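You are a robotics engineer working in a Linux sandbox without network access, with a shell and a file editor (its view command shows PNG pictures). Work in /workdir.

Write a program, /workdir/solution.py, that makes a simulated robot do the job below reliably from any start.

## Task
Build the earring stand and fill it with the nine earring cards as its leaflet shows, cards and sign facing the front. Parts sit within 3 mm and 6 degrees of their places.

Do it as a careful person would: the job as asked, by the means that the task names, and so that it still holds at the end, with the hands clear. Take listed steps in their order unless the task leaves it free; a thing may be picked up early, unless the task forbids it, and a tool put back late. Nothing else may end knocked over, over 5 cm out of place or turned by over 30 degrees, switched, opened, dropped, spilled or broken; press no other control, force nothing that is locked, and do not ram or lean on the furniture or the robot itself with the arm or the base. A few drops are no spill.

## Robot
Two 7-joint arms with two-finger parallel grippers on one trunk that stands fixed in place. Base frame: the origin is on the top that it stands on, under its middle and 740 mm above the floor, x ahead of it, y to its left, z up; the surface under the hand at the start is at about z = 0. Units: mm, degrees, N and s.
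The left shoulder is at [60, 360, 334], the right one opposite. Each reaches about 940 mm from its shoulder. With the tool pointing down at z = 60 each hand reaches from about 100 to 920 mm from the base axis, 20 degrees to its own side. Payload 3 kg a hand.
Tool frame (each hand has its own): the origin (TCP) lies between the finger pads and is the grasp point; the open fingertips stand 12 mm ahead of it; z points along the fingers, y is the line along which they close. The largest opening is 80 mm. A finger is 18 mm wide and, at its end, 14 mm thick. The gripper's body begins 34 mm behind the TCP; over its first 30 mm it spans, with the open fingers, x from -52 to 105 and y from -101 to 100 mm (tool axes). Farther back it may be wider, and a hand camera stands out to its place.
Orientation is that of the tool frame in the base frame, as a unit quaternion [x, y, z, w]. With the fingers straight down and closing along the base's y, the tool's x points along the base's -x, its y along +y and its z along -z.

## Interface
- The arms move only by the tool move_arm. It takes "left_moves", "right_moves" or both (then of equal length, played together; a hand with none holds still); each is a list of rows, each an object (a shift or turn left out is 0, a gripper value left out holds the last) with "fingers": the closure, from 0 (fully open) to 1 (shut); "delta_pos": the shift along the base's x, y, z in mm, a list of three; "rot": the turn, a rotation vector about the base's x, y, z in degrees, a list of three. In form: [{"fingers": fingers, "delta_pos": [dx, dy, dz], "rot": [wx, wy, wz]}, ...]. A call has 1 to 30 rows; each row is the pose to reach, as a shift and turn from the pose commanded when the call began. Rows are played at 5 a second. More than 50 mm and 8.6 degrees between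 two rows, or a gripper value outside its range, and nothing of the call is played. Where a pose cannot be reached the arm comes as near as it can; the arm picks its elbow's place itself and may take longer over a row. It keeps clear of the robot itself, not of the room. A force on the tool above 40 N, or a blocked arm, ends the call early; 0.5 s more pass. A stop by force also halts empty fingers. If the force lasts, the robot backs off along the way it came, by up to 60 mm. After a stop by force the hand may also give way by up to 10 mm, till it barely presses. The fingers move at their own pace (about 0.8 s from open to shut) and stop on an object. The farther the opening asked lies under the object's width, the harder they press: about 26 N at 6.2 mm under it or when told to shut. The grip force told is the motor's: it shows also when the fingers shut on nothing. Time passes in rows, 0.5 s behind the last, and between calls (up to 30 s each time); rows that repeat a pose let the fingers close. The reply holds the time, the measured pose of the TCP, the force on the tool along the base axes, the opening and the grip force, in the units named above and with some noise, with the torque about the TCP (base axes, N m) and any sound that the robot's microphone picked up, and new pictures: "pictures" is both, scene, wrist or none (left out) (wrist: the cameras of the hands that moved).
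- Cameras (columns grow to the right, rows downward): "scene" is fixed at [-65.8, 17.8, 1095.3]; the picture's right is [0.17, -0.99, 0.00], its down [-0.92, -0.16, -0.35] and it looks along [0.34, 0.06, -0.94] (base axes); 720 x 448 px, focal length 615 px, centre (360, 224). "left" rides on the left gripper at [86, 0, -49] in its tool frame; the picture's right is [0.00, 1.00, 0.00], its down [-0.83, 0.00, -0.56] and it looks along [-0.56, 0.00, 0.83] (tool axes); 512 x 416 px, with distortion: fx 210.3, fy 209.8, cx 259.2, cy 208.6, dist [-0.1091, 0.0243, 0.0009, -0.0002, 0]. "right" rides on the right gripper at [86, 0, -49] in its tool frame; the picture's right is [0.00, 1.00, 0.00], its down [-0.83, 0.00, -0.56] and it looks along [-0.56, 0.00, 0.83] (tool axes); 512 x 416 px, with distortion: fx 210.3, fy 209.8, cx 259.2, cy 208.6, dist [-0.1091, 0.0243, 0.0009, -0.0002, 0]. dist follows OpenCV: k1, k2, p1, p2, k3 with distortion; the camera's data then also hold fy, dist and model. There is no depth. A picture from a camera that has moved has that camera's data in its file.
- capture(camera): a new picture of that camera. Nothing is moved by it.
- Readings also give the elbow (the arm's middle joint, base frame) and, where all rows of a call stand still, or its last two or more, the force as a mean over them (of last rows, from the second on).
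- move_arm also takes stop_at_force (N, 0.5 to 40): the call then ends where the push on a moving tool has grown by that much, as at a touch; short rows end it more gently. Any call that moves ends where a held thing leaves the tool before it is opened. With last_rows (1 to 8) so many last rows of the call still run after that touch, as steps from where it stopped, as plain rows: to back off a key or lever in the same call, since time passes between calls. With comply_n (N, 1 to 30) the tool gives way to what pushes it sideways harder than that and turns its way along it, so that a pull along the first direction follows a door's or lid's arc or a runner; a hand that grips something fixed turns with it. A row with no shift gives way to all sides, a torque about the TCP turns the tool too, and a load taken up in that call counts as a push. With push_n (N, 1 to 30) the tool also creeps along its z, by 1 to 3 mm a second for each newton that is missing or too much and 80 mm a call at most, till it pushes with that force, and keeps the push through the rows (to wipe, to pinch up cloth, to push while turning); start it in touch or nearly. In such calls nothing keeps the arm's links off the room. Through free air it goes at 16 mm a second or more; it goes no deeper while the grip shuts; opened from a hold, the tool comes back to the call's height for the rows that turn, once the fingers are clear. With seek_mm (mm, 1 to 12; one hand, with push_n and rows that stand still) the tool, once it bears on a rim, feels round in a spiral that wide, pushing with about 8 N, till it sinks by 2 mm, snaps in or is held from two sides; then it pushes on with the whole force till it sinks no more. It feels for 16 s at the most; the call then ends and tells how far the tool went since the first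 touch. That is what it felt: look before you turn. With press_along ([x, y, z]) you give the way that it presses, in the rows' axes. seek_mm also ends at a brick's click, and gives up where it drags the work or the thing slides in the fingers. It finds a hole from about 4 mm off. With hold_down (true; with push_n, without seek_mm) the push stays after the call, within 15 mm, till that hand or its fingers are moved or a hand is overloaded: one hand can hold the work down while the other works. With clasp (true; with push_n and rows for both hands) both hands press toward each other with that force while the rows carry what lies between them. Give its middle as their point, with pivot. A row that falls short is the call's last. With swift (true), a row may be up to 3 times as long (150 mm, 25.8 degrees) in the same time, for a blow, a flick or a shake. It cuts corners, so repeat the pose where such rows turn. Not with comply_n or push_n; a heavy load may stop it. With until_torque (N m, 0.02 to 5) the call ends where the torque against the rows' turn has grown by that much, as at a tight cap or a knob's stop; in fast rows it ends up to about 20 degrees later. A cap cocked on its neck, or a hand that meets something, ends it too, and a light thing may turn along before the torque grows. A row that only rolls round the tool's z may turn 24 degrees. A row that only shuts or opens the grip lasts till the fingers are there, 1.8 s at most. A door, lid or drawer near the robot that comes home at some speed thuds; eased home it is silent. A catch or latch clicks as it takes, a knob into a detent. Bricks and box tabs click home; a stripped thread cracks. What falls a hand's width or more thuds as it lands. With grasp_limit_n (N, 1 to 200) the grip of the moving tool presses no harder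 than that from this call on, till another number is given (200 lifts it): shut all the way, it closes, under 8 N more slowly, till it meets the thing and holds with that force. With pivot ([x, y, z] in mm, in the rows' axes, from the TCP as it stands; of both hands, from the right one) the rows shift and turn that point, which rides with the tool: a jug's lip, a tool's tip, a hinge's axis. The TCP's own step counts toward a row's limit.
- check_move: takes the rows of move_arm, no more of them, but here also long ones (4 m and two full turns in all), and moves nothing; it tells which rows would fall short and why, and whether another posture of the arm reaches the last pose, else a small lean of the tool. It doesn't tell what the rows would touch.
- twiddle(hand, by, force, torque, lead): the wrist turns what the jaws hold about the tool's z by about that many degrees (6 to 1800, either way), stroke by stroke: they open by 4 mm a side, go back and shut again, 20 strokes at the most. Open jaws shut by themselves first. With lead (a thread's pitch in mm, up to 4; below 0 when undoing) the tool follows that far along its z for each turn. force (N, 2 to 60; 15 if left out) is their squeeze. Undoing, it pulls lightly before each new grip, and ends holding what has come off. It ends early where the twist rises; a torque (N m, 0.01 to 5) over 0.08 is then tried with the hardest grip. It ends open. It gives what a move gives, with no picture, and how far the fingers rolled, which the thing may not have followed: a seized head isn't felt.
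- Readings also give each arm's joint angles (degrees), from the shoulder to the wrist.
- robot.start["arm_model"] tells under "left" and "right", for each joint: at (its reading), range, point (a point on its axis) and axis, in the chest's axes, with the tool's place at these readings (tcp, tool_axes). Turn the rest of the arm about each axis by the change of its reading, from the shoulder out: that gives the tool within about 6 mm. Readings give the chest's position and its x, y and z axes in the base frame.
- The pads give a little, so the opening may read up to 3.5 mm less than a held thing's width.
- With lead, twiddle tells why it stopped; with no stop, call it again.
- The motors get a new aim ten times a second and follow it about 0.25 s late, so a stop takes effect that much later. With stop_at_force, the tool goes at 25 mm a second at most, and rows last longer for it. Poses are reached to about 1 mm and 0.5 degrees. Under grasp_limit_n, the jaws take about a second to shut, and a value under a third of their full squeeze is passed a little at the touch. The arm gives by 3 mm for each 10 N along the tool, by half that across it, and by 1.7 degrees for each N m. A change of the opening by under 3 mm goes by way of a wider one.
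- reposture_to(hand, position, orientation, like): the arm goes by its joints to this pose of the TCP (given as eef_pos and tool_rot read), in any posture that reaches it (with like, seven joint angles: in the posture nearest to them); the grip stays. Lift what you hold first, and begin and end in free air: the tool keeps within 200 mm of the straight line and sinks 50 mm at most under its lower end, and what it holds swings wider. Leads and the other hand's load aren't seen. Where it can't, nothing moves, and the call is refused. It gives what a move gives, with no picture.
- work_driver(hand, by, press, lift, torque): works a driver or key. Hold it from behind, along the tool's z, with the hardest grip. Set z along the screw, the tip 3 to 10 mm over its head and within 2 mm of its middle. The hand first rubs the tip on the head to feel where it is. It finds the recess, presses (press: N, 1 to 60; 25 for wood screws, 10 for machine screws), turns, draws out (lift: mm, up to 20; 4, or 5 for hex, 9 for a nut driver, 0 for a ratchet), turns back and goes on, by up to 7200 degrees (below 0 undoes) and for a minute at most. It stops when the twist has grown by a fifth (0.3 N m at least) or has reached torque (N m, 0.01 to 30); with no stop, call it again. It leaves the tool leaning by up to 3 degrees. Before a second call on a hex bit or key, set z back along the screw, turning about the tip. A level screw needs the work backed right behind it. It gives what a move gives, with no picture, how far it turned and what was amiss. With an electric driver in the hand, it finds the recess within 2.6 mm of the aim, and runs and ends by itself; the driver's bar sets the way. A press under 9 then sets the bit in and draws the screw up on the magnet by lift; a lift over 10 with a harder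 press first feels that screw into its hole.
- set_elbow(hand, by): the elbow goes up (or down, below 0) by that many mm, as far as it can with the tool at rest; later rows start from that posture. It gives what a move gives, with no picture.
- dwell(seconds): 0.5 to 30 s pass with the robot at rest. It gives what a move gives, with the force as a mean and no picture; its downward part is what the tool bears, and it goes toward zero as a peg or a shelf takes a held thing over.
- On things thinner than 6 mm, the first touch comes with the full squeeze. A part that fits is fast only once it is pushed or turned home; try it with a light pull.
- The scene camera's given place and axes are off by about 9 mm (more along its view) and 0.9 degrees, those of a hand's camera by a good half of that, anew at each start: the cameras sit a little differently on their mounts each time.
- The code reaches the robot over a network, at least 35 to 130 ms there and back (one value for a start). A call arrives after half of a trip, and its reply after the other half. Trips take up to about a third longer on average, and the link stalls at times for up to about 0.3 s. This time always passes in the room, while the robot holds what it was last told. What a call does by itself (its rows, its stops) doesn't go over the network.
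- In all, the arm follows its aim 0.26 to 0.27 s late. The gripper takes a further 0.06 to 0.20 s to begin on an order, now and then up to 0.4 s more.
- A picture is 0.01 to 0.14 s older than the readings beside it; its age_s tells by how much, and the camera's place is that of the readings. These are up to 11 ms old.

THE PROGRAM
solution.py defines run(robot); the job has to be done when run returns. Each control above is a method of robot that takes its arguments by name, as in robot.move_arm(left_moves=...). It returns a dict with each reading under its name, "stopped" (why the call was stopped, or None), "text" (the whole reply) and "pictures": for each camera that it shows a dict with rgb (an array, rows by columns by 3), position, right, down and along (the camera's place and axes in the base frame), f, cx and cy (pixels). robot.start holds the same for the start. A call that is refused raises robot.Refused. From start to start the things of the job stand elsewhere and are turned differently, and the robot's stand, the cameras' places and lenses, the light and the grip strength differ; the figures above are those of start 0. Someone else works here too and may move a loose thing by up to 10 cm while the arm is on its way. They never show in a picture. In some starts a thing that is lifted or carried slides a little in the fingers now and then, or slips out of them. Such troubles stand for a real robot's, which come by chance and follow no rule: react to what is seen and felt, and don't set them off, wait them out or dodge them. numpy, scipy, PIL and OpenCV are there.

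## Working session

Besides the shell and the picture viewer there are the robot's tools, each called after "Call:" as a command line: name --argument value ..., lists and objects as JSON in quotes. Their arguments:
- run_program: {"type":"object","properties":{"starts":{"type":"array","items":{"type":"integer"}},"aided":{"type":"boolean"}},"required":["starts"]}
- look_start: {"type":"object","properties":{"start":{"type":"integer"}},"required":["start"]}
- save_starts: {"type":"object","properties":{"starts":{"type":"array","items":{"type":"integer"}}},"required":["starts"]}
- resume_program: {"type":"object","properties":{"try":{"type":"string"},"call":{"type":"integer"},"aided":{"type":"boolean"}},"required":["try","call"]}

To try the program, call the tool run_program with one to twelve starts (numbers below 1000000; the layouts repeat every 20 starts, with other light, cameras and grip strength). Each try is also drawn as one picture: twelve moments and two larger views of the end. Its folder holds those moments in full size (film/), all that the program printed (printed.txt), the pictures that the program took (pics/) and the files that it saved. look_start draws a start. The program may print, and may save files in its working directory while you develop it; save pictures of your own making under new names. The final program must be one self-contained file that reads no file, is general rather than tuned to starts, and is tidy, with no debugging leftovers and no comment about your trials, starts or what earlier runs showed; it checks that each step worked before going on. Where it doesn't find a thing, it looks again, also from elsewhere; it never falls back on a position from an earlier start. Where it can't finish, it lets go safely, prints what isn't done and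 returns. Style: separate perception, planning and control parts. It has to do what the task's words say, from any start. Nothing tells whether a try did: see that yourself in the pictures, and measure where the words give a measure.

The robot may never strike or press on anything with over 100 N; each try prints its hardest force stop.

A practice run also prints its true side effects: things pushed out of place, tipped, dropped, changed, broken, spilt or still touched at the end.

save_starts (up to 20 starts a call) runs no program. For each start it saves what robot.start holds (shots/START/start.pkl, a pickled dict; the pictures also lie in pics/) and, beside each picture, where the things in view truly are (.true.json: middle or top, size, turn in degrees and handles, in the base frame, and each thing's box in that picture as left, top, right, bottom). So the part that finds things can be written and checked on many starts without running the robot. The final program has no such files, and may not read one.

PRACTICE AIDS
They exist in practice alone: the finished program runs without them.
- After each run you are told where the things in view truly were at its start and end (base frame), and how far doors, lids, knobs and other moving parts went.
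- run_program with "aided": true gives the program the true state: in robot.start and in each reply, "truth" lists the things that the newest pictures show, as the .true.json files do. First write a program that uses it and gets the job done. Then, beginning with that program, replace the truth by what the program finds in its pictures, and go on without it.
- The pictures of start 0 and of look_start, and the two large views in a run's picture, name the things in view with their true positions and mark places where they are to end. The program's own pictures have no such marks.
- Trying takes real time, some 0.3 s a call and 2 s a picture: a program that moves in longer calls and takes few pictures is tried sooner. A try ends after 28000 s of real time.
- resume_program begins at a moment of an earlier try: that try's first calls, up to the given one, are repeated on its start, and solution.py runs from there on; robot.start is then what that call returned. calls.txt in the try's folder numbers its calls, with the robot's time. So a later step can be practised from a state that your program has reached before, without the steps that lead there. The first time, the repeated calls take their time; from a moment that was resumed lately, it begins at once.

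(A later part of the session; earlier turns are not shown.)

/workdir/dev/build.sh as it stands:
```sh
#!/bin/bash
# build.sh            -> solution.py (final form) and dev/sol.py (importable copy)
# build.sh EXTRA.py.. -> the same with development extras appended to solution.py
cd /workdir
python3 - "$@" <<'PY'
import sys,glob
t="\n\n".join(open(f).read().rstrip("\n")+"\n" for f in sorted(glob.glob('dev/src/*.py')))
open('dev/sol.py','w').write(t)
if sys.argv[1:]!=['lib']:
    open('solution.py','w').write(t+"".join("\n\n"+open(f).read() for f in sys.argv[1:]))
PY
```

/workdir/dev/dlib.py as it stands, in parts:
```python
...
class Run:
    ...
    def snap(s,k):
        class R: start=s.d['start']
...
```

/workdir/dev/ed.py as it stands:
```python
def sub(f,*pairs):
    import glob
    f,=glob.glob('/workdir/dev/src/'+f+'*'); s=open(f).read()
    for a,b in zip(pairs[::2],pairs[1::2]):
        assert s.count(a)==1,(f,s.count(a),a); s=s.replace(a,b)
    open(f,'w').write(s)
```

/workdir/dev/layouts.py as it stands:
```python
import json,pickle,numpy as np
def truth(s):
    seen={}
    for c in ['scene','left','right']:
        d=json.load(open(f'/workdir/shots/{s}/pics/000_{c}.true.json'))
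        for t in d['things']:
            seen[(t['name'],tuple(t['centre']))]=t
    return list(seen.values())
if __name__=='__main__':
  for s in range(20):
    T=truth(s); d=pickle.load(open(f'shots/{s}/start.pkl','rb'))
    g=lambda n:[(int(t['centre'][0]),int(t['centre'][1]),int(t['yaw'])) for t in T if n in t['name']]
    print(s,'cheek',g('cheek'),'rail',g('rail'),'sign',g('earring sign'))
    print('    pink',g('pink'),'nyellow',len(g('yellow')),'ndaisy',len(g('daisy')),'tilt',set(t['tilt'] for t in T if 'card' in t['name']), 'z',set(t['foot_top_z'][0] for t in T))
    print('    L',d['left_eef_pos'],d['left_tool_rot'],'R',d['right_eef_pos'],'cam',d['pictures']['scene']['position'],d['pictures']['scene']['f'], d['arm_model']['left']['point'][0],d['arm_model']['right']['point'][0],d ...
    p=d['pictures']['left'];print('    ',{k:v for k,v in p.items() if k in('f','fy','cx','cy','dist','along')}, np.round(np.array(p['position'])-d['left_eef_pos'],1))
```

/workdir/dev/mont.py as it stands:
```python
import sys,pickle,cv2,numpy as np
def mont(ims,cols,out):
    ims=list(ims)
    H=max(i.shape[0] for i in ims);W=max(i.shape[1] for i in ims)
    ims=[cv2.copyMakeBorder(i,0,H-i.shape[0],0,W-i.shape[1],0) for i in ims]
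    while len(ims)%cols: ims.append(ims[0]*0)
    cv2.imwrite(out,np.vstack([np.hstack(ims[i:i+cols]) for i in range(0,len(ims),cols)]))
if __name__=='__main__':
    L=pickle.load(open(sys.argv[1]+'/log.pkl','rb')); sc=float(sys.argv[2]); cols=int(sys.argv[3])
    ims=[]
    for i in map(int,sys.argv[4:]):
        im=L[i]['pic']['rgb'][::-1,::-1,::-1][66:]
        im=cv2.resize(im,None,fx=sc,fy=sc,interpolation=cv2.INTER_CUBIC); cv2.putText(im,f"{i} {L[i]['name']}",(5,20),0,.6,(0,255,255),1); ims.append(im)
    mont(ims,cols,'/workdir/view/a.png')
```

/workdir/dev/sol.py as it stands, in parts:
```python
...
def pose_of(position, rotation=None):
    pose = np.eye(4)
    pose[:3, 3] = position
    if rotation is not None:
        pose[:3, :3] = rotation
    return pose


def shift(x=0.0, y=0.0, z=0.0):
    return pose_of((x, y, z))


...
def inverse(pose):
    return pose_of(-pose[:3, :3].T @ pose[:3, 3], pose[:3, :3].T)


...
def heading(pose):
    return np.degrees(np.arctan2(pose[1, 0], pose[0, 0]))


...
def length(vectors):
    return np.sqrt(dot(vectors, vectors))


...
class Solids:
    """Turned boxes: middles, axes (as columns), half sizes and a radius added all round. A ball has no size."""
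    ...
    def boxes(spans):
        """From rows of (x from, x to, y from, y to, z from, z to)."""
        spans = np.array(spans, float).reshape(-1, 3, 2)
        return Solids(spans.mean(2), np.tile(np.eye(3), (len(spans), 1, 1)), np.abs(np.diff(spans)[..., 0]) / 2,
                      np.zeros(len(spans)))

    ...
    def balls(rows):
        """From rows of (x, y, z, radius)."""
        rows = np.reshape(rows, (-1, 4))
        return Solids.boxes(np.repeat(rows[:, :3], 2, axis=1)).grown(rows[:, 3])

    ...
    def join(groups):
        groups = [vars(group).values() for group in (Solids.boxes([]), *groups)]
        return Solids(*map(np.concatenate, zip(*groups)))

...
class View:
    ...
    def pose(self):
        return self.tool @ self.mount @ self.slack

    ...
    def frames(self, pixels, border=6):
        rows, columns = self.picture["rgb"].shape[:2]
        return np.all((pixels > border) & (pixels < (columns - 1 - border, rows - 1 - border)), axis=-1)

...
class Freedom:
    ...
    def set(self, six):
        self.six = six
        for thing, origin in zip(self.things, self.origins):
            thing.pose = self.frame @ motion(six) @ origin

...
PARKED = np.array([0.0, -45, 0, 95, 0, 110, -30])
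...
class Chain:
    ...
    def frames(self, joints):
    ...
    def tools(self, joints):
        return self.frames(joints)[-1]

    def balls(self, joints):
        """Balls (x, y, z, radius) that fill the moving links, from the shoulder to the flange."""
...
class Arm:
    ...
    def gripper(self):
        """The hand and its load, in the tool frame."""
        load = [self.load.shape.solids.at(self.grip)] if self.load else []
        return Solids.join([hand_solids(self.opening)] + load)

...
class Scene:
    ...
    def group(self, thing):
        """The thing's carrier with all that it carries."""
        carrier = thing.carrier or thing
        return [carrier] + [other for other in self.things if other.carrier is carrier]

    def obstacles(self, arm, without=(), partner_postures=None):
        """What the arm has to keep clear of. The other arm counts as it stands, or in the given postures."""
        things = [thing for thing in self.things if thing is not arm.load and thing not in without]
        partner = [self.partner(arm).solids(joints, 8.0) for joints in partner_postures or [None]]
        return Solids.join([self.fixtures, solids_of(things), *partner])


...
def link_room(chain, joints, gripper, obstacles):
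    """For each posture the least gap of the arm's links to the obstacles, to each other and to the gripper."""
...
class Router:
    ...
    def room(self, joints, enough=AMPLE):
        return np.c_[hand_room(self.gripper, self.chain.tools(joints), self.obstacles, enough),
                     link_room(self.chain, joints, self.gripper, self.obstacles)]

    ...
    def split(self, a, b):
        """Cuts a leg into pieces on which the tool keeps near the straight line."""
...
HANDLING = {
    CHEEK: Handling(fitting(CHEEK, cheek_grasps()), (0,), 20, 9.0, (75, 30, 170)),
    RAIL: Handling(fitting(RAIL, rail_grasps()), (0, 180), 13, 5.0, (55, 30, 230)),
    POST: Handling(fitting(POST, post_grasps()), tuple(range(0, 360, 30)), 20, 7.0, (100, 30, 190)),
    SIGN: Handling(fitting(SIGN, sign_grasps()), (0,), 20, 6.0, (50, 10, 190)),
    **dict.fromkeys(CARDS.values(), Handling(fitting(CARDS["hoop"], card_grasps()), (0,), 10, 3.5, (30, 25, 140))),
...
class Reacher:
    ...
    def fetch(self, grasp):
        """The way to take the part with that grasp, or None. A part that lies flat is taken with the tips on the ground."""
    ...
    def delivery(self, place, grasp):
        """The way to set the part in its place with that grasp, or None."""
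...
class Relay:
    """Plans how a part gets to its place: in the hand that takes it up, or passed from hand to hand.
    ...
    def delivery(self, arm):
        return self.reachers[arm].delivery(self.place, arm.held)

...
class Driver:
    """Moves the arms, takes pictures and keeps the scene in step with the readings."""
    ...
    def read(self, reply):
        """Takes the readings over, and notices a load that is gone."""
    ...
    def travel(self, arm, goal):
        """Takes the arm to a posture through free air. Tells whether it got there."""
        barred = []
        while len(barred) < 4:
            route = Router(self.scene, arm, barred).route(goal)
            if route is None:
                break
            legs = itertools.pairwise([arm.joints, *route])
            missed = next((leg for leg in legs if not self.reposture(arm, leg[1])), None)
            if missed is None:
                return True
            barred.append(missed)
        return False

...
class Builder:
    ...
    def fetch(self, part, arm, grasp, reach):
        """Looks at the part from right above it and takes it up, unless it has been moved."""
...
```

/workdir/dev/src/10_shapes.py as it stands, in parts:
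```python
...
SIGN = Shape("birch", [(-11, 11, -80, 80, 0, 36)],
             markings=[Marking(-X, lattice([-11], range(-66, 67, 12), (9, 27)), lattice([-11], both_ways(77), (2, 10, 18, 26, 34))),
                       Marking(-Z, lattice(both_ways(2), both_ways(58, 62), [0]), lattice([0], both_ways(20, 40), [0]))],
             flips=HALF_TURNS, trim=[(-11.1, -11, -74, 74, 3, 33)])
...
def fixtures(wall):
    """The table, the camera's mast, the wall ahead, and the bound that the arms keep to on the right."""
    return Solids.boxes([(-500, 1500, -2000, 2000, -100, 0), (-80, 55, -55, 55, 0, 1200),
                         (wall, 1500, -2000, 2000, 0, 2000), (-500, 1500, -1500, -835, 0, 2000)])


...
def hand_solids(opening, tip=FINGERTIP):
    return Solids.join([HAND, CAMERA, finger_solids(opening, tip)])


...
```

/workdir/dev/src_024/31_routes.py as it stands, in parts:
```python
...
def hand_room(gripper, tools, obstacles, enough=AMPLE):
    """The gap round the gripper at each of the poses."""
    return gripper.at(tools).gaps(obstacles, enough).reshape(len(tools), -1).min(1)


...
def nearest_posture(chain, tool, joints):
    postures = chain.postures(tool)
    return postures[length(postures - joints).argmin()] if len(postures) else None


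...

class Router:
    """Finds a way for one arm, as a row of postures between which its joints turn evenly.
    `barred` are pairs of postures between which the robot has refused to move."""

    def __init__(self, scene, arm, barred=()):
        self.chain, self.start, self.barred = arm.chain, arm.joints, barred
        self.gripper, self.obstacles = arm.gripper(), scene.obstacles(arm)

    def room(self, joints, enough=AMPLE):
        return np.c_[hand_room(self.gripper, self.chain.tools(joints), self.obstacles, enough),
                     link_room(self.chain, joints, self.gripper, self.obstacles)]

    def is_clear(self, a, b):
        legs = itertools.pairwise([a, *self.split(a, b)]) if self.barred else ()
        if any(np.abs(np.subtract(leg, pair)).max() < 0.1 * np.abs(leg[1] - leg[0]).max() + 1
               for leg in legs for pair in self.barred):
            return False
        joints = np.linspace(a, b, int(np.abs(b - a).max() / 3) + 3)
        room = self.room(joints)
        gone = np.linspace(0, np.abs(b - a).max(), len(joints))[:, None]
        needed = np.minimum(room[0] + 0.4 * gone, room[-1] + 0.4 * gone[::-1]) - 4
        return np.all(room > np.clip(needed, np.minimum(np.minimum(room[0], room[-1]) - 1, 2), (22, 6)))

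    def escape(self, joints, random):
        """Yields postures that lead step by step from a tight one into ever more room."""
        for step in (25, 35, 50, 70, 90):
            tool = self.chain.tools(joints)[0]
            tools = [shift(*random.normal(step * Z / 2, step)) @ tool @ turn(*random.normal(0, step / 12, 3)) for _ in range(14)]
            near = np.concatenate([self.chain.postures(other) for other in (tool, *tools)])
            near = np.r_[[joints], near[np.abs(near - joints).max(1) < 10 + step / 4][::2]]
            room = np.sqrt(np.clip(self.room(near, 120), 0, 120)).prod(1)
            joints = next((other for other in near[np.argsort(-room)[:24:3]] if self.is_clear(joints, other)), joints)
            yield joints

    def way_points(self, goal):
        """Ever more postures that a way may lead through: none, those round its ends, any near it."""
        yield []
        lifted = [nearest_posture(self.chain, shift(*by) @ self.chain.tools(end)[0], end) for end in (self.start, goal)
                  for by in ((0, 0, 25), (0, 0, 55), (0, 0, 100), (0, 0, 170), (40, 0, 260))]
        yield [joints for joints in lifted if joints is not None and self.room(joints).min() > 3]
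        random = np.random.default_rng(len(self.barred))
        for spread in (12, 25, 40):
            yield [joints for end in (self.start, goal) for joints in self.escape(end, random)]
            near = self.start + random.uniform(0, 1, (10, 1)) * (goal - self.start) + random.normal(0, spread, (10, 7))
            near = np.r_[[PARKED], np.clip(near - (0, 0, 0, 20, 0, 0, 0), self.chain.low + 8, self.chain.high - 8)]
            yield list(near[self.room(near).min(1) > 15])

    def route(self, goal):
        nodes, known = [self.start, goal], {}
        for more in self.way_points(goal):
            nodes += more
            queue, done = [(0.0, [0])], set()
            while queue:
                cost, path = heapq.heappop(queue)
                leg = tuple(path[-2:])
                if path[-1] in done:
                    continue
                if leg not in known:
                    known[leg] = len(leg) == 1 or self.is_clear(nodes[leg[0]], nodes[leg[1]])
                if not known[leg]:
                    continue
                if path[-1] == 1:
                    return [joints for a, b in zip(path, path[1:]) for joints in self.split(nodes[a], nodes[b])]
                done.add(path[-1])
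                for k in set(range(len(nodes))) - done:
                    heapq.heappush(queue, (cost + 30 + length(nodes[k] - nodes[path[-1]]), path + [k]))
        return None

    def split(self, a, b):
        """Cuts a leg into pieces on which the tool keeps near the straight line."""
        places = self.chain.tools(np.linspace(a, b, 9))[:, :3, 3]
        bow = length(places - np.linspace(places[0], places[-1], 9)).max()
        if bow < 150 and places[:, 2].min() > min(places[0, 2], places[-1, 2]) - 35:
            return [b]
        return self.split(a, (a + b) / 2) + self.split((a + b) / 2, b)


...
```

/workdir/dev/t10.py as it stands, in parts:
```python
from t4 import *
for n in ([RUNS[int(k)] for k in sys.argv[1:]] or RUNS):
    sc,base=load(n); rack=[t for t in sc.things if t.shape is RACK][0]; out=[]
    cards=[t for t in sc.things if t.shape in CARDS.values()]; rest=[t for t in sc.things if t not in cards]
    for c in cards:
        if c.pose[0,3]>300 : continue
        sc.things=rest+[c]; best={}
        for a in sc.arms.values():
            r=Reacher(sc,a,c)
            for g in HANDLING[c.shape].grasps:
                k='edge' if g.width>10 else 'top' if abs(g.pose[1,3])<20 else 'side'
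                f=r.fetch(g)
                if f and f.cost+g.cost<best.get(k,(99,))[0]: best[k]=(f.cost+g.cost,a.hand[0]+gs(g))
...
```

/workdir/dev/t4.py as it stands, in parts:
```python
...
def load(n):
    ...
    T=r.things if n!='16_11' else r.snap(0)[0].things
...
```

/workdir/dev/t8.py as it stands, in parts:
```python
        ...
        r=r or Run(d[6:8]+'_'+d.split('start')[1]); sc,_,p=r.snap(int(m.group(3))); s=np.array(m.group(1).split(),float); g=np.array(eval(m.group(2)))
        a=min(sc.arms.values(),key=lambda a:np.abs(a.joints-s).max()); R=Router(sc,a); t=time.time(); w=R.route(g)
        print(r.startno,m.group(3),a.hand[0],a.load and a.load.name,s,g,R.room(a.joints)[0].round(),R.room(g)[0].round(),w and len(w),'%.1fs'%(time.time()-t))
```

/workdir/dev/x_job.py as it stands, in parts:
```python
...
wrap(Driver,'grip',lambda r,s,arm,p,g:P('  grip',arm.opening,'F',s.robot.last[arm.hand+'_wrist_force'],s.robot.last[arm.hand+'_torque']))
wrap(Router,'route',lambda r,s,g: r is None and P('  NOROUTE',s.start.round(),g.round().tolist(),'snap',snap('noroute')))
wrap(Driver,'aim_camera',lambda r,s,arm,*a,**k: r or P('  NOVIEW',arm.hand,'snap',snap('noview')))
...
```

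```bash
cd /workdir && dev/py - <<'E'
from ed import sub
sub('00','''def inverse(pose):
    return pose_of(-pose[:3, :3].T @ pose[:3, 3], pose[:3, :3].T)
''','''def inverse(pose):
    return np.linalg.inv(pose)
''')
E
dev/build.sh lib; dev/py - <<'E'
from dlib import *
r=Run('24_51'); sc,pl,p=r.snap(68)
print(np.c_[sc.fixtures.middle,sc.fixtures.half].round())
for t in sc.things:
    if not t.carrier: print(t.name,t.pose[:3,3].round(),round(heading(t.pose)))
sign=next(t for t in sc.things if t.shape is SIGN); R=Relay(sc,sign,p)
for a in sc.arms.values():
    G=HANDLING[SIGN].grasps
    print(a.hand,'deliver',sum(bool(R.reachers[a].delivery(p,g)) for g in G),'fetch',sum(bool(R.reachers[a].fetch(g)) for g in G))
print([(t['name'],t['centre'],t['size'],t['yaw']) for t in truth(11) if not any(k in t['name'] for k in('card','rail','post','cheek'))])
E
dev/py dev/t8.py 024 | cut -c1-190
```

```text
[[  500.     0.   -50.  1000.  2000.    50.]
 [  -12.     0.   600.    68.    55.   600.]
 [ 1096.     0.  1000.   404.  2000.  1000.]
 [  500. -1168.  1000.  1000.   332.  1000.]
 [  222.  -716.    19.    25.    24.    19.]
 [  225.  -786.    19.    16.    18.    19.]
 [  224.  -484.    19.    18.    19.    19.]
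 [  226.  -415.    19.    12.    10.    19.]
 [  284.  -600.    19.    56.    62.    19.]
 [  264.  -852.    19.    19.    26.    19.]
 [  294.  -787.    19.    25.    25.    19.]
 [  294.  -415.    19.    19.    19.    19.]
 [  296.  -716.    19.    14.    14.    19.]
 [  296.  -486.    19.    12.    14.    19.]
 [  364.  -786.    19.    20.    26.    19.]
 [  363.  -482.    19.    16.    18.    19.]
 [  364.  -716.    19.     8.    14.    19.]
 [  364.  -414.    19.     8.    14.    19.]]
base [279.  80.  -0.] 0
leaflet [ 477. -607.    0.] 0
leaflet [462. 383.   0.] -6
parts block [ 215. -143.    0.] 9
card block [297. 359.   0.] -15
sign [410. 325.  36.] 0
left deliver 163 fetch 0
right deliver 160 fetch 0
[('earring sign', [410.0, 325.0, 18.0], [160.0, 22.0, 36.0], -90.0)]
40 21 l None [  1. -45.  -0.  95.  -0. 110. -30.] [  63.   13.   27.  169. -101.   91.   -1.] [ 30. 171.] [30. 23.] None 2.2s
40 25 l None [  1. -45.  -0.  95.  -1. 110. -29.] [  81.   12.    6.  168. -113.   86.   -1.] [ 30. 171.] [30. 22.] None 2.6s
40 29 l None [  0. -45.   0.  95.  -0. 110. -30.] [ 84.   6.   6. 170. -79.  79. -89.] [ 30. 171.] [23. 17.] None 2.0s
40 30 l None [  0. -45.   0.  95.  -0. 110. -30.] [ 52.  10.  22. 126. -33.  91. 101.] [ 30. 171.] [30. 10.] None 2.6s
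40 31 l None [  0. -45.   0.  95.  -0. 110. -30.] [ -8. -46. 118. 170. -53.  39. -53.] [ 30. 171.] [17. 13.] None 2.2s
40 35 l None [  0. -45.  -0.  95.  -0. 110. -30.] [-100.   83.   81.  166.  113.  -16.  -71.] [ 30. 171.] [22. 37.] None 3.0s
40 36 l None [  0. -45.  -0.  95.  -0. 110. -30.] [  58.   24.   19.  109.  -33.  102. -201.] [ 30. 171.] [23. 18.] None 3.6s
43 40 l drop card [-19.   2. -16. 164.  40.  77.   9.] [-91.  83.  83. 168. 115. -18. -41.] [30. 26.] [ 9. 23.] None 2.3s
43 47 l None [  1. -45.  -0.  95.  -0. 110. -30.] [ -22.  -68.  109.  115.   12.   83. -195.] [ 30. 171.] [17.  6.] None 2.8s
51 3 l None [  1. -45.  -0.  95.  -0. 110. -30.] [  -4.   59.   94.  133.  -73.  100. -199.] [30. 99.] [24.  2.] None 3.5s
51 7 r None [ 33.  54.  42.  94. -41. 130.   2.] [  0. -45.   0.  95.   0. 110. -30.] [19. 31.] [ 30. 171.] None 2.2s
51 27 l None [  0. -45.  -0.  95.  -0. 110. -30.] [ 64.  17.  30. 168. -87.  92.   3.] [ 30. 136.] [19. 10.] None 2.2s
51 28 l None [  0. -45.  -0.  95.  -0. 110. -30.] [ 64.  17.  30. 168. -87.  92.   3.] [ 30. 136.] [19. 10.] None 2.2s
51 32 l None [ -0. -45.   0.  95.   0. 110. -30.] [ 74.   8.  28. 167. -76.  82. -91.] [ 30. 171.] [22. 10.] None 2.2s
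51 33 l None [ -0. -45.   0.  95.   0. 110. -30.] [ -26.  -66.  115.  113.    2.   93. -143.] [ 30. 171.] [20. 12.] None 2.7s
51 36 l None [  0. -45.   0.  95.  -0. 110. -30.] [ 73.   8.  29. 167. -76.  82. -91.] [ 30. 171.] [22. 10.] None 2.2s
51 37 l None [  0. -45.   0.  95.  -0. 110. -30.] [ -24.  -71.  113.  113.    6.   93. -147.] [ 30. 171.] [18. 14.] None 2.5s
51 52 l None [-109.    8.  -70.   49.  -94.   99.  -22.] [ -25.  -67.  122.  105.    0.   93. -139.] [ 30. 220.] [22. 45.] 5 3.9s
51 54 l None [-109.    8.  -70.   49.  -94.   99.  -22.] [ 89.  14.  61. 158. -58.  97. -47.] [ 30. 220.] [24. 34.] None 4.6s
51 55 l None [-109.    8.  -70.   49.  -94.   99.  -22.] [ 94.  24.  49. 146. -53. 103.  83.] [ 30. 220.] [22. 24.] None 4.9s
51 61 l None [ 89.  20.  41. 156. -54.  94.  87.] [ 61.   7.   5. 121.  -1.  52. -15.] [25. 14.] [30. 55.] None 2.5s
54 10 l None [  0. -45.  -0.  95.  -0. 110. -30.] [-99.   8.  22. 161.  35.  80. -75.] [30. 31.] [27. 22.] None 2.8s
54 11 l None [  0. -45.  -0.  95.  -0. 110. -30.] [ -91.  -11.   13.  160.   29.   87. -115.] [30. 31.] [30. 23.] None 2.7s
54 12 l None [  0. -45.  -0.  95.  -0. 110. -30.] [-93.  28.   8. 142.  25.  93. -35.] [30. 31.] [20. 25.] None 2.5s
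54 13 l None [  0. -45.  -0.  95.  -0. 110. -30.] [-90.  12.  12. 148.  25.  90. -73.] [30. 31.] [24. 22.] None 2.5s
54 14 l None [  0. -45.  -0.  95.  -0. 110. -30.] [-97.  25.   2. 148.  26.  91. -39.] [30. 31.] [23. 30.] None 2.5s
54 16 l None [  0. -45.  -0.  95.  -0. 110. -30.] [-92.  13.  10. 143.  21.  95. -73.] [30. 31.] [30. 24.] None 2.5s
54 17 l None [  0. -45.  -0.  95.  -0. 110. -30.] [ -94.  -26.   -1.  166.   24.   88. -161.] [30. 31.] [30. 26.] None 3.1s
54 18 l None [  0. -45.  -0.  95.  -0. 110. -30.] [-96.   5.  -5. 155.  21.  92. -77.] [30. 31.] [30. 29.] None 2.4s
54 19 l None [  0. -45.  -0.  95.  -0. 110. -30.] [-94.  33.  -5. 139.  26. 100.   1.] [30. 31.] [30. 26.] None 2.3s
54 20 l None [  0. -45.  -0.  95.  -0. 110. -30.] [ -93.  -20.  -10.  166.   19.   89. -113.] [30. 31.] [30. 25.] None 2.3s
54 34 r None [ 38. -16.  -0. 109. -51.  70. -79.] [  75.   19.   -3.  120. -100.   30. -129.] [ 30. 175.] [19. 35.] None 1.6s
54 38 r None [  1. -45.  -0.  95.  -0. 110. -30.] [  67.   14.    9.  127.  -93.   41. -127.] [ 30. 171.] [30. 30.] None 2.2s
54 39 r None [  1. -45.  -0.  95.  -0. 110. -30.] [  67.   14.    9.  127.  -93.   41. -127.] [ 30. 171.] [30. 30.] None 2.2s
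54 45 r None [  0. -45.  -0.  95.  -0. 110. -30.] [  60.   20.   15.  120. -100.   33. -183.] [ 30. 171.] [30. 35.] None 3.0s
54 46 r None [  0. -45.  -0.  95.  -0. 110. -30.] [  77.   20.   -4.  122. -117.   25. -117.] [ 30. 171.] [30. 24.] None 2.5s
54 47 r None [  0. -45.  -0.  95.  -0. 110. -30.] [  78.   11.   -5.  128. -108.   21. -179.] [ 30. 171.] [24.  2.] 3 0.9s
54 48 r None [  0. -45.  -0.  95.  -0. 110. -30.] [  15.   50.   72.  124. -121.   71. -137.] [ 30. 171.] [12. 23.] None 2.8s
54 49 r None [  0. -45.  -0.  95.  -0. 110. -30.] [  15.   50.   72.  124. -121.   71. -137.] [ 30. 171.] [12. 23.] None 2.7s
54 51 r None [  0. -45.  -0.  95.  -0. 110. -30.] [  79.   15.   -9.  123. -111.   19. -177.] [ 30. 171.] [27. 34.] None 3.2s
57 21 r None [  1. -45.  -0.  95.  -0. 110. -30.] [ 69.  14.  11. 130. -80.  69.  91.] [ 30. 149.] [25.  7.] None 2.3s
57 22 r None [  1. -45.  -0.  95.  -0. 110. -30.] [  99.   14.  -28.  122.  -34.   67. -171.] [ 30. 149.] [12.  9.] None 2.9s
57 23 r None [  1. -45.  -0.  95.  -0. 110. -30.] [ 83.  15.  -9. 114. -41.  69.  67.] [ 30. 149.] [27. 10.] None 2.3s
57 24 r None [  1. -45.  -0.  95.  -0. 110. -30.] [ 70.  10.   5. 122. -49.  64.  65.] [ 30. 149.] [20. 13.] None 2.4s
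57 25 r None [  1. -45.  -0.  95.  -0. 110. -30.] [ 70.  10.   5. 122. -49.  64.  65.] [ 30. 149.] [20. 13.] None 2.4s
57 41 l None [  2. -45.  -0.  95.  -1. 110. -29.] [  58.   18.   28.  167. -121.   87.   39.] [ 30. 171.] [22. 22.] None 2.7s
57 48 l None [  1. -45.  -0.  95.  -0. 110. -30.] [ -84.   62.   83.  169.  113.    6. -105.] [ 30. 171.] [19. 32.] 5 2.7s
57 49 l None [  1. -45.  -0.  95.  -0. 110. -30.] [-86.  77.  75. 166. 106.  -7. -67.] [ 30. 171.] [17. 36.] None 2.9s
57 53 l drop card [-31.   3.   1. 163.  35.  78.   9.] [-77.  56.  90. 169. 115.  10. -23.] [30. 28.] [ 9. 26.] None 2.4s
57 56 l drop card [-31.   3.   1. 163.  35.  78.   9.] [-77.  56.  90. 169. 115.  10. -23.] [30. 28.] [ 9. 26.] None 2.6s
57 59 l drop card [-31.   3.   1. 163.  35.  78.   9.] [-77.  56.  90. 169. 115.  10. -23.] [30. 28.] [ 9. 26.] None 2.7s
```

```bash
cd /workdir && cat > dev/t12.py <<'E'
from dlib import *
import re
from multiprocessing import Pool
class R2(Router):
    def grow(self,tree,toward,random):
        W=np.array([1.5,1.5,1,1,.6,.6,.35])
        k=length((np.array([n[-1] for n in tree])-toward)*W).argmin(); a=tree[k][-1]
        d=np.abs(toward-a).max(); J=np.linspace(a,toward,int(d/3)+2)[1:]
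        n=0
        for chunk in np.split(J,[4,16]):
            if not len(chunk): break
            ok=(self.room(chunk)>self.need).all(1); n+=np.argmin(np.r_[ok,False])
            if not ok.all(): break
        if n==len(J): tree.append(tree[k]+[toward]); return True
        if n>=2: tree.append(tree[k]+[J[max(1,n*2//3)]])
        return False
    def route(self,goal,N=1500):
        random=np.random.default_rng(0); self.need=np.minimum(self.room(np.array([self.start,goal])).min(0)-3,(14,6))
        T=[[self.start]],[[goal]]
        for i in range(N):
            a,b=T if i%2 else T[::-1]
            c=a[random.integers(len(a))][-1]; s=random.choice((8,20,50))
            q=np.clip(c+random.normal(0,s,7)*(1,.7,1,.7,1.2,1.2,1.8),self.chain.low+2,self.chain.high-2); n=len(a)
            self.grow(a,q,random)
            if len(a)>n and self.grow(b,a[-1][-1],random): return i,len(T[0][-1]+T[1][-1])
def one(job):
    n,k,s,g=job; r=Run(n); sc,_,p=r.snap(k); a=min(sc.arms.values(),key=lambda a:np.abs(a.joints-s).max()); t=time.time(); w=R2(sc,a).route(g); return f'{n}:{k} {w} {time.time()-t:.0f}s'
J=[]
for d in sorted(glob.glob('runs/024_*')):
    for l in open(d+'/dbg.txt'):
        m=re.match(r' NOROUTE \[(.*?)\] (\[.*\]) snap (\d+)',l)
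        if m: J.append((d[6:8]+'_'+d.split('start')[1],int(m.group(3)),np.array(m.group(1).split(),float),np.array(eval(m.group(2)))))
with Pool(2) as p: print('; '.join(p.map(one,J,1)))
E
time dev/py dev/t12.py
```

```text
24_40:21 (179, 15) 1s; 24_40:25 (883, 22) 2s; 24_40:29 (770, 21) 2s; 24_40:30 None 4s; 24_40:31 (1228, 22) 3s; 24_40:35 (116, 16) 0s; 24_40:36 None 4s; 24_43:40 (120, 21) 0s; 24_43:47 (192, 20) 0s; 24_51:3 None 4s; 24_51:7 (282, 20) 1s; 24_51:27 None 4s; 24_51:28 None 4s; 24_51:32 (357, 18) 1s; 24_51:33 (282, 15) 1s; 24_51:36 (354, 21) 1s; 24_51:37 (99, 10) 0s; 24_51:52 (108, 17) 0s; 24_51:54 (32, 15) 0s; 24_51:55 (32, 13) 0s; 24_51:61 (109, 14) 0s; 24_54:10 None 5s; 24_54:11 None 5s; 24_54:12 None 5s; 24_54:13 None 5s; 24_54:14 None 5s; 24_54:16 None 5s; 24_54:17 None 5s; 24_54:18 None 5s; 24_54:19 None 5s; 24_54:20 None 5s; 24_54:34 (212, 12) 0s; 24_54:38 (1153, 14) 3s; 24_54:39 (1153, 14) 3s; 24_54:45 (159, 13) 0s; 24_54:46 (211, 10) 1s; 24_54:47 (157, 11) 0s; 24_54:48 (463, 20) 1s; 24_54:49 (463, 20) 1s; 24_54:51 (157, 11) 0s; 24_57:21 None 3s; 24_57:22 None 3s; 24_57:23 None 3s; 24_57:24 None 3s; 24_57:25 None 3s; 24_57:41 None 4s; 24_57:48 (80, 16) 0s; 24_57:49 (68, 13) 0s; 24_57:53 (80, 17) 0s; 24_57:56 (80, 17) 0s; 24_57:59 (80, 17) 0s
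real	0m57.947s
user	1m53.774s
sys	0m0.359s
```

```bash
cd /workdir && cat > dev/t13.py <<'E'
from dlib import *
tot=0
for d in sorted(sum((glob.glob(f'runs/{n}_*/dbg.pkl') for n in sys.argv[1:]),[])):
    D=pickle.load(open(d,'rb'))
    class R: start=D['start']
    A=Driver(R).scene.arms
    for c in D.get('calls',[]):
        if c['k']!='reposture_to': continue
        tot+=1; h=c['kw']['hand']; ch=A[h].chain; like=np.array(c['kw']['like']); b=np.array(c['before'][h])
        P=ch.tools(np.linspace(b,like,17))[:,:3,3]; bow=length(P-np.linspace(P[0],P[-1],17)).max(); sink=min(P[0,2],P[-1,2])-P[:,2].min()
        J=np.linspace(b,like,30); own=link_room(ch,J,hand_solids(80),Solids.boxes([(-80, 55, -55, 55, 0, 1200)])).min()
        f=lambda v:' '.join('%d'%x for x in v)
        if 'after' not in c: print(d[5:-8],c['n'],'REFUSED',f(b),'>',f(like),'bow %d sink %d own %d'%(bow,sink,own))
        elif not c['stopped']:
            dev=np.abs(np.diff(ch.balls(np.array([like,c['after'][h]])),axis=0)).max()
            if dev>22: print(d[5:-8],c['n'],'dev %d'%dev,f(b),'>',f(like),'=',f(c['after'][h]),'bow %d sink %d own %d'%(bow,sink,own),f(P[-1]))
print(tot)
E
dev/py dev/t13.py 024 | awk '{k=$3$4$5$6$7; if(!(k in s)){s[k]=1;print}}' | cut -c1-200
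```

```text
024_start40 61 dev 22 -18 -4 0 160 68 35 -72 > 15 2 -3 147 -19 49 -129 = -2 2 14 147 -21 49 -128 bow 25 sink 1 own 144 438 314 135
024_start40 62 dev 22 -2 2 14 147 -21 49 -128 > 15 2 -3 147 -19 49 -129 = -2 2 14 147 -20 49 -128 bow 0 sink 0 own 164 438 314 135
024_start40 64 dev 22 -1 -5 14 146 -16 57 -133 > 15 2 -3 147 -19 49 -129 = -1 2 13 147 -20 50 -128 bow 1 sink 0 own 170 438 314 135
024_start40 264 REFUSED 35 32 36 119 -26 3 -185 > 14 -17 26 122 41 55 113 bow 86 sink 0 own 66
024_start40 266 REFUSED 14 12 58 105 4 36 -206 > 14 -17 26 122 41 55 113 bow 34 sink 14 own 66
024_start40 391 dev 111 0 -44 0 94 0 110 -29 > 20 -46 -14 107 50 51 -53 = -14 -41 -3 105 74 70 -63 bow 44 sink 0 own 171 403 319 900
024_start40 428 REFUSED 46 -55 6 72 -16 108 -9 > 94 -64 14 49 -36 106 12 bow 65 sink 0 own 194
024_start40 429 dev 105 46 -55 6 72 -16 108 -9 > 61 -59 45 91 -28 92 21 = 87 -36 52 88 -56 110 37 bow 43 sink 0 own 182 -192 161 824
024_start40 507 dev 30 29 -59 22 52 35 76 -54 > 7 -63 63 62 22 105 -95 = 10 -55 72 63 11 103 -89 bow 51 sink 0 own 171 -281 -92 645
024_start43 308 REFUSED 0 -44 0 95 0 109 -30 > -11 -11 1 166 78 69 -55 bow 115 sink 0 own 114
024_start43 401 dev 109 0 -45 0 95 0 110 -29 > 19 -46 -13 108 50 52 -54 = -14 -42 -3 106 74 70 -62 bow 44 sink 0 own 171 398 314 898
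024_start43 530 REFUSED 30 -55 21 63 -9 108 -43 > 58 -67 42 32 -18 106 -57 bow 76 sink 0 own 181
024_start43 531 dev 76 30 -55 21 63 -9 108 -43 > 6 -63 67 70 -6 115 -95 = 11 -43 87 69 -26 120 -80 bow 44 sink 0 own 135 -169 -53 656
024_start51 157 REFUSED -71 45 -45 140 17 91 -24 > -94 75 -60 154 23 85 -23 bow 38 sink 2 own 8
024_start51 161 REFUSED -67 34 -52 143 10 96 -20 > -94 75 -60 154 23 85 -23 bow 37 sink 22 own 8
024_start51 401 REFUSED 34 -55 18 60 33 75 -31 > 45 -45 55 89 10 96 6 bow 65 sink 0 own 121
024_start51 424 dev 37 71 -55 88 116 -20 82 39 > 88 -67 73 78 -45 85 41 = 90 -57 82 77 -56 91 45 bow 73 sink 0 own 223 -454 562 745
024_start51 482 REFUSED 47 -54 8 71 -16 109 -9 > 97 -63 17 47 -35 108 12 bow 68 sink 0 own 195
024_start51 523 dev 196 15 -52 10 73 18 93 -41 > 28 -60 20 52 38 77 -55 = -109 8 -70 49 -93 98 -22 bow 46 sink 0 own 151 -327 237 1014
024_start51 562 REFUSED 46 -54 7 71 -15 108 -9 > 96 -63 16 47 -34 108 13 bow 66 sink 0 own 194
024_start51 564 dev 27 47 -64 9 73 -35 127 -2 > 62 -48 42 97 -22 126 17 = 69 -43 41 97 -25 128 23 bow 58 sink 0 own 81 -67 160 697
024_start54 252 REFUSED 37 -16 0 109 -51 70 -79 > 76 12 -1 123 -102 30 -129 bow 107 sink 0 own 28
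024_start54 322 REFUSED -50 -14 3 163 32 59 26 > 0 -45 0 95 0 110 -30 bow 145 sink 0 own 106
024_start54 949 dev 24 53 28 18 124 3 -15 96 > 63 13 2 135 -11 -17 117 = 49 13 20 135 6 -16 99 bow 2 sink 0 own 37 291 232 268
024_start54 1021 REFUSED 70 -39 -26 146 21 21 8 > 39 50 64 58 -51 76 -181 bow 141 sink 0 own 8
024_start54 1023 REFUSED 67 -25 -24 98 18 56 19 > 33 54 67 74 -58 67 -171 bow 125 sink 0 own 60
024_start54 1025 REFUSED 68 -12 -30 69 23 73 22 > 34 55 61 78 -58 59 -169 bow 138 sink 0 own 68
024_start54 1027 REFUSED 68 -6 -33 58 28 80 22 > 53 24 11 68 -16 69 -73 bow 41 sink 0 own 66
024_start54 1030 REFUSED 62 4 -40 41 41 90 22 > 46 29 15 57 -8 79 -74 bow 45 sink 0 own 81
024_start57 40 dev 23 71 7 -7 147 -58 23 -25 > 77 -2 -23 153 63 17 -101 = 57 -2 -3 153 63 18 -101 bow 11 sink 0 own 38 335 -15 161
024_start57 41 dev 23 57 -2 -3 153 63 18 -101 > 77 -2 -23 153 63 17 -101 = 57 -2 -3 153 63 18 -101 bow 0 sink 0 own 126 335 -15 161
024_start57 357 REFUSED 0 -45 0 94 0 110 -29 > 4 -45 8 132 -60 49 19 bow 59 sink 0 own 171
024_start57 498 dev 121 0 -45 0 95 0 109 -29 > 46 -47 -34 133 55 56 -49 = 14 -36 -16 131 72 75 -57 bow 23 sink 0 own 171 462 227 639
024_start57 570 REFUSED 26 -21 -1 149 103 66 -160 > 54 -23 2 163 -13 43 -23 bow 78 sink 0 own 39
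024_start57 640 REFUSED 0 -45 0 95 0 109 -29 > 35 6 -14 141 67 55 -83 bow 134 sink 0 own 165
024_start57 668 dev 24 -59 -12 56 125 24 78 -84 > -112 20 106 157 48 46 -139 = -109 24 103 157 43 43 -135 bow 59 sink 5 own 118 422 264 184
1641
```

```bash
cd /workdir && dev/py - <<'E'
from dlib import *
rows=[]
for d in sorted(glob.glob('runs/0[12][4679]_*/dbg.pkl')):
    D=pickle.load(open(d,'rb'))
    if 'start' not in D: continue
    class R: start=D['start']
    A=Driver(R).scene.arms
    for c in D.get('calls',[]):
        if c['k']!='reposture_to' or c.get('stopped'): continue
        h=c['kw']['hand']; ch=A[h].chain; like=np.array(c['kw']['like'])
        dev=-1 if 'after' not in c else np.abs(np.diff(ch.balls(np.array([like,c['after'][h]])),axis=0)).max()
        if like[1]<-33 and np.abs(like-PARKED).max()>1: rows.append((h[0],tuple(int(x) for x in like),tuple(int(x) for x in ch.frames(like)[4][0]),int(dev)))
print(A['left'].chain.frames(PARKED)[4],A['left'].chain.tools(PARKED)[0])
rows=sorted(set(rows),key=lambda r:r[2][0]); print(len(rows))
print('; '.join('%s e%s q3 %d q5 %d dev %d'%(r[0],r[2][:2],r[1][2],r[1][4],r[3]) for r in rows[:70]))
E
grep -h REFUSED runs/024_start40/dbg.txt | head -1 | cut -c1-260
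```

```text
[[-105.21  360.    615.88]] [[ -0.81   0.47   0.34 289.41]
 [  0.5    0.87   0.   360.  ]
 [ -0.3    0.17  -0.94 761.49]
 [  0.     0.     0.     1.  ]]
214
l e(-253, 354) q3 101 q5 -8 dev 2; l e(-247, 339) q3 106 q5 -8 dev 1; l e(-247, 344) q3 103 q5 -10 dev 1; l e(-237, 278) q3 88 q5 7 dev 3; l e(-226, 370) q3 64 q5 10 dev 5; l e(-226, 228) q3 111 q5 13 dev 14; l e(-216, 196) q3 112 q5 4 dev 3; l e(-216, 197) q3 114 q5 6 dev 9; l e(-215, 314) q3 67 q5 -6 dev 76; l e(-212, 319) q3 63 q5 22 dev 30; l e(-209, 210) q3 106 q5 6 dev 7; l e(-206, 181) q3 113 q5 2 dev 12; l e(-198, 516) q3 89 q5 -20 dev 4; l e(-195, 520) q3 88 q5 -20 dev 1; l e(-189, 169) q3 124 q5 3 dev 4; l e(-188, 527) q3 85 q5 -20 dev 7; l e(-186, 165) q3 121 q5 -1 dev 4; l e(-183, 165) q3 117 q5 -2 dev 7; l e(-179, 396) q3 40 q5 -12 dev 1; r e(-177, -430) q3 25 q5 53 dev 2; l e(-177, 155) q3 122 q5 -3 dev 6; l e(-174, 149) q3 122 q5 -3 dev 5; l e(-173, 224) q3 45 q5 41 dev 11; l e(-171, 381) q3 4 q5 34 dev 1; l e(-167, 351) q3 32 q5 4 dev 3; l e(-161, 446) q3 20 q5 38 dev 4; l e(-161, 447) q3 20 q5 38 dev 196; r e(-158, -394) q3 20 q5 46 dev 7; r e(-155, -432) q3 30 q5 65 dev 6; l e(-154, 395) q3 44 q5 -10 dev 1; l e(-154, 397) q3 44 q5 -10 dev 0; l e(-144, 442) q3 21 q5 -9 dev 1; l e(-139, 504) q3 102 q5 3 dev 6; l e(-139, 396) q3 10 q5 18 dev 1; l e(-139, 396) q3 10 q5 19 dev 3; r e(-137, -473) q3 -14 q5 18 dev 2; l e(-132, 482) q3 33 q5 -27 dev 4; l e(-129, 461) q3 18 q5 33 dev 1; l e(-128, 342) q3 -4 q5 -5 dev 3; r e(-125, -467) q3 19 q5 -11 dev 2; l e(-125, 560) q3 42 q5 -18 dev -1; l e(-123, 450) q3 55 q5 10 dev -1; r e(-121, -424) q3 32 q5 77 dev 6; l e(-111, 539) q3 10 q5 -37 dev 9; l e(-110, 543) q3 11 q5 -37 dev 8; l e(-109, 409) q3 -4 q5 -22 dev 1; l e(-109, 215) q3 72 q5 62 dev 14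; l e(-109, 362) q3 8 q5 -60 dev -1; l e(-108, 546) q3 45 q5 -28 dev 105; l e(-105, 367) q3 -6 q5 -9 dev 1; l e(-103, 501) q3 -31 q5 78 dev 1; l e(-99, 286) q3 34 q5 29 dev 5; l e(-98, 580) q3 88 q5 -21 dev 2; l e(-98, 435) q3 -13 q5 50 dev 109; l e(-98, 362) q3 11 q5 61 dev 2; l e(-93, 439) q3 -14 q5 50 dev 111; l e(-92, 370) q3 2 q5 -60 dev -1; l e(-92, 415) q3 5 q5 -71 dev 4; l e(-89, 202) q3 29 q5 43 dev 10; l e(-88, 509) q3 7 q5 -18 dev 6; l e(-87, 509) q3 8 q5 -17 dev 5; l e(-86, 506) q3 8 q5 -17 dev 5; l e(-86, 328) q3 -3 q5 15 dev 1; l e(-85, 365) q3 0 q5 0 dev 0; l e(-85, 365) q3 0 q5 0 dev 1; l e(-79, 508) q3 42 q5 -22 dev 27; l e(-79, 395) q3 -13 q5 -11 dev 2; l e(-78, 395) q3 -14 q5 -11 dev 2; l e(-78, 545) q3 -5 q5 -6 dev 0; r e(-76, -535) q3 -3 q5 -3 dev 1
REFUSED 264 reposture_to it found no way there; nothing moved right [35.4, 32.4, 36.4, 119.2, -26.6, 3.0, -185.1] [14.4, -17.5, 26.9, 122.0, 41.5, 55.5, 113.0]
```

```bash
cd /workdir && dev/py - <<'E'
from ed import sub
s=open('/workdir/dev/src/31_routes.py').read()
a=s.index('class Router:'); b=s.index('    def split(self, a, b):')
new='''class Router:
    """Finds a way for one arm to a goal, as a row of postures between which its joints turn evenly.
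    `barred` are pairs of postures between which the robot has refused to move."""
    ROOMY, TIGHT = (24, 14), (13, 6)
    SWEEP = np.array([1.5, 1.5, 1.0, 1.0, 0.6, 0.6, 0.35])

    def __init__(self, scene, arm, goal, barred=()):
        self.chain, self.ends, self.barred = arm.chain, np.array([arm.joints, goal]), barred
        self.gripper, self.obstacles = arm.gripper(), scene.obstacles(arm)
        self.end_room = self.room(self.ends)

    def room(self, joints):
        """For each posture the gaps round the gripper and round the links."""
        return np.c_[hand_room(self.gripper, self.chain.tools(joints), self.obstacles),
                     link_room(self.chain, joints, self.gripper, self.obstacles)]

    def free_share(self, a, b, margins):
        """How much of the way from a to b keeps the margins. Near a tight end less will do."""
        way, free = np.linspace(a, b, int(np.abs(b - a).max() / 2.5) + 3)[1:], 0
        for joints in filter(len, np.split(way, (4, 16))):
            gone = np.abs(joints[:, None] - self.ends).max(-1, keepdims=True)
            needed = np.clip(self.end_room + 0.3 * gone - 4, np.minimum(self.end_room - 1, 2), margins).min(1)
            clear = np.all(self.room(joints) > needed, axis=1)
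            free += np.argmin([*clear, False])
            if not clear.all():
                break
        return free / len(way)

    def is_barred(self, a, b):
        return any(np.abs(np.subtract(leg, pair)).max() < 0.1 * np.abs(leg[1] - leg[0]).max() + 1
                   for pair in self.barred for leg in itertools.pairwise([a, *self.split(a, b)]))

    def shortened(self, path, margins):
        """The path without those postures that can be left out. Its own legs count as free."""
        if len(path) < 3:
            return path
        skips = (k for k in range(len(path) - 1, 1, -1)
                 if not self.is_barred(path[0], path[k]) and self.free_share(path[0], path[k], margins) == 1)
        return path[:1] + self.shortened(path[next(skips, 1):], margins)

    def plain_path(self, margins):
        """A path that goes straight, or that lifts the tool at either end; or None."""
        lifted = [[nearest_posture(self.chain, shift(z=lift) @ self.chain.tools(end)[0], end) for lift in (0, 40, 100, 180)]
                  for end in self.ends]
        lifted = [[joints for joints in row if joints is not None and self.free_share(end, joints, margins) == 1]
                  for end, row in zip(self.ends, lifted)]
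        return next(([self.ends[0], a, b, self.ends[1]] for a, b in itertools.product(*lifted)
                     if not self.is_barred(a, b) and self.free_share(a, b, margins) == 1), None)

    def grow(self, tree, toward, margins):
        """Lengthens the nearest of the tree's paths toward a posture. Returns how much of the way was free."""
        path = tree[length((np.array([path[-1] for path in tree]) - toward) * self.SWEEP).argmin()]
        share = 0 if self.is_barred(path[-1], toward) else self.free_share(path[-1], toward, margins)
        if share == 1 or share * np.abs(toward - path[-1]).max() > 4:
            tree.append(path + [path[-1] + (toward - path[-1]) * (1 if share == 1 else 0.75 * share)])
        return share

    def winding_path(self, margins, trials):
        """Grows a tree of paths at random from either end until the two meet. Returns that path, or None."""
        random = np.random.default_rng(len(self.barred))
        trees = [[[end]] for end in self.ends]
        for one, other in itertools.islice(itertools.cycle((trees, trees[::-1])), trials):
            joints = random.normal(one[random.integers(len(one))][-1], random.choice((8, 20, 50)) / np.sqrt(self.SWEEP))
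            if (self.grow(one, np.clip(joints, self.chain.low + 2, self.chain.high - 2), margins)
                    and self.grow(other, one[-1][-1], margins) == 1):
                return trees[0][-1] + trees[1][-1][-2::-1]
        return None

    def route(self):
        for margins, trials in ((self.ROOMY, 400), (self.TIGHT, 1500)):
            if path := self.plain_path(margins) or self.winding_path(margins, trials):
                path = self.shortened(path, margins)
                return [joints for leg in itertools.pairwise(path) for joints in self.split(*leg)]
        return None

'''
open('/workdir/dev/src/31_routes.py','w').write(s[:a]+new+s[b:])
sub('40','Router(self.scene, arm, barred).route(goal)','Router(self.scene, arm, goal, barred).route()')
sub('10','''    """The table, the camera's mast, the wall ahead, and the bound that the arms keep to on the right."""
    return Solids.boxes([(-500, 1500, -2000, 2000, -100, 0), (-80, 55, -55, 55, 0, 1200),
                         (wall, 1500, -2000, 2000, 0, 2000), (-500, 1500, -1500, -835, 0, 2000)])''',
'''    """The table, the camera's mast, the wall ahead, and the bounds that the arms keep to on the right and behind."""
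    return Solids.boxes([(-500, 1500, -2000, 2000, -100, 0), (-80, 55, -55, 55, 0, 1200), (wall, 1500, -2000, 2000, 0, 2000),
                         (-500, 1500, -1500, -835, 0, 2000), (-1500, -330, -2000, 2000, 0, 2000)])''')
s=open('/workdir/dev/x_job.py').read()
s=s.replace("lambda r,s,g: r is None and P('  NOROUTE',s.start.round(),g.round().tolist()","lambda r,s: r is None and P('  NOROUTE',s.ends[0].round(),s.ends[1].round().tolist()")
open('/workdir/dev/x_job.py','w').write(s)
s=open('/workdir/dev/t8.py').read()
s=s.replace("R=Router(sc,a); t=time.time(); w=R.route(g)","R=Router(sc,a,g); t=time.time(); w=R.route()")
open('/workdir/dev/t8.py','w').write(s)
E
dev/build.sh lib; dev/py dev/t8.py 024 | awk '{printf "%s:%s %s %s; ",$1,$2,$(NF-1),$NF}'; grep -n "Router" dev/t4.py dev/t11.py dev/t10.py dev/t9.py
```

```text
40:21 5 2.4s; 40:25 5 3.6s; 40:29 8 5.2s; 40:30 None 6.0s; 40:31 9 5.1s; 40:35 7 0.3s; 40:36 None 5.9s; 43:40 7 1.0s; 43:47 4 0.1s; 51:3 None 6.0s; 51:7 4 1.3s; 51:27 None 6.0s; 51:28 None 6.2s; 51:32 8 5.9s; 51:33 7 0.4s; 51:36 7 5.7s; 51:37 6 0.3s; 51:52 9 0.6s; 51:54 9 0.6s; 51:55 8 0.9s; 51:61 6 1.1s; 54:10 None 7.7s; 54:11 None 8.0s; 54:12 None 7.9s; 54:13 None 7.6s; 54:14 None 7.3s; 54:16 None 7.8s; 54:17 None 7.7s; 54:18 None 7.7s; 54:19 None 7.6s; 54:20 None 7.2s; 54:34 2 0.2s; 54:38 4 2.1s; 54:39 4 2.1s; 54:45 4 3.1s; 54:46 5 1.3s; 54:47 5 0.5s; 54:48 4 1.3s; 54:49 4 1.3s; 54:51 3 0.3s; 57:21 None 5.4s; 57:22 None 5.3s; 57:23 None 5.2s; 57:24 None 5.4s; 57:25 None 5.5s; 57:41 6 2.6s; 57:48 5 0.7s; 57:49 5 0.5s; 57:53 4 0.5s; 57:56 4 0.5s; 57:59 4 0.6s; dev/t4.py:18:    w=Router(sc,a).route(j); a.trail=(a.joints,*(w or ())); setj(a,j); return '' if w else '!'
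```

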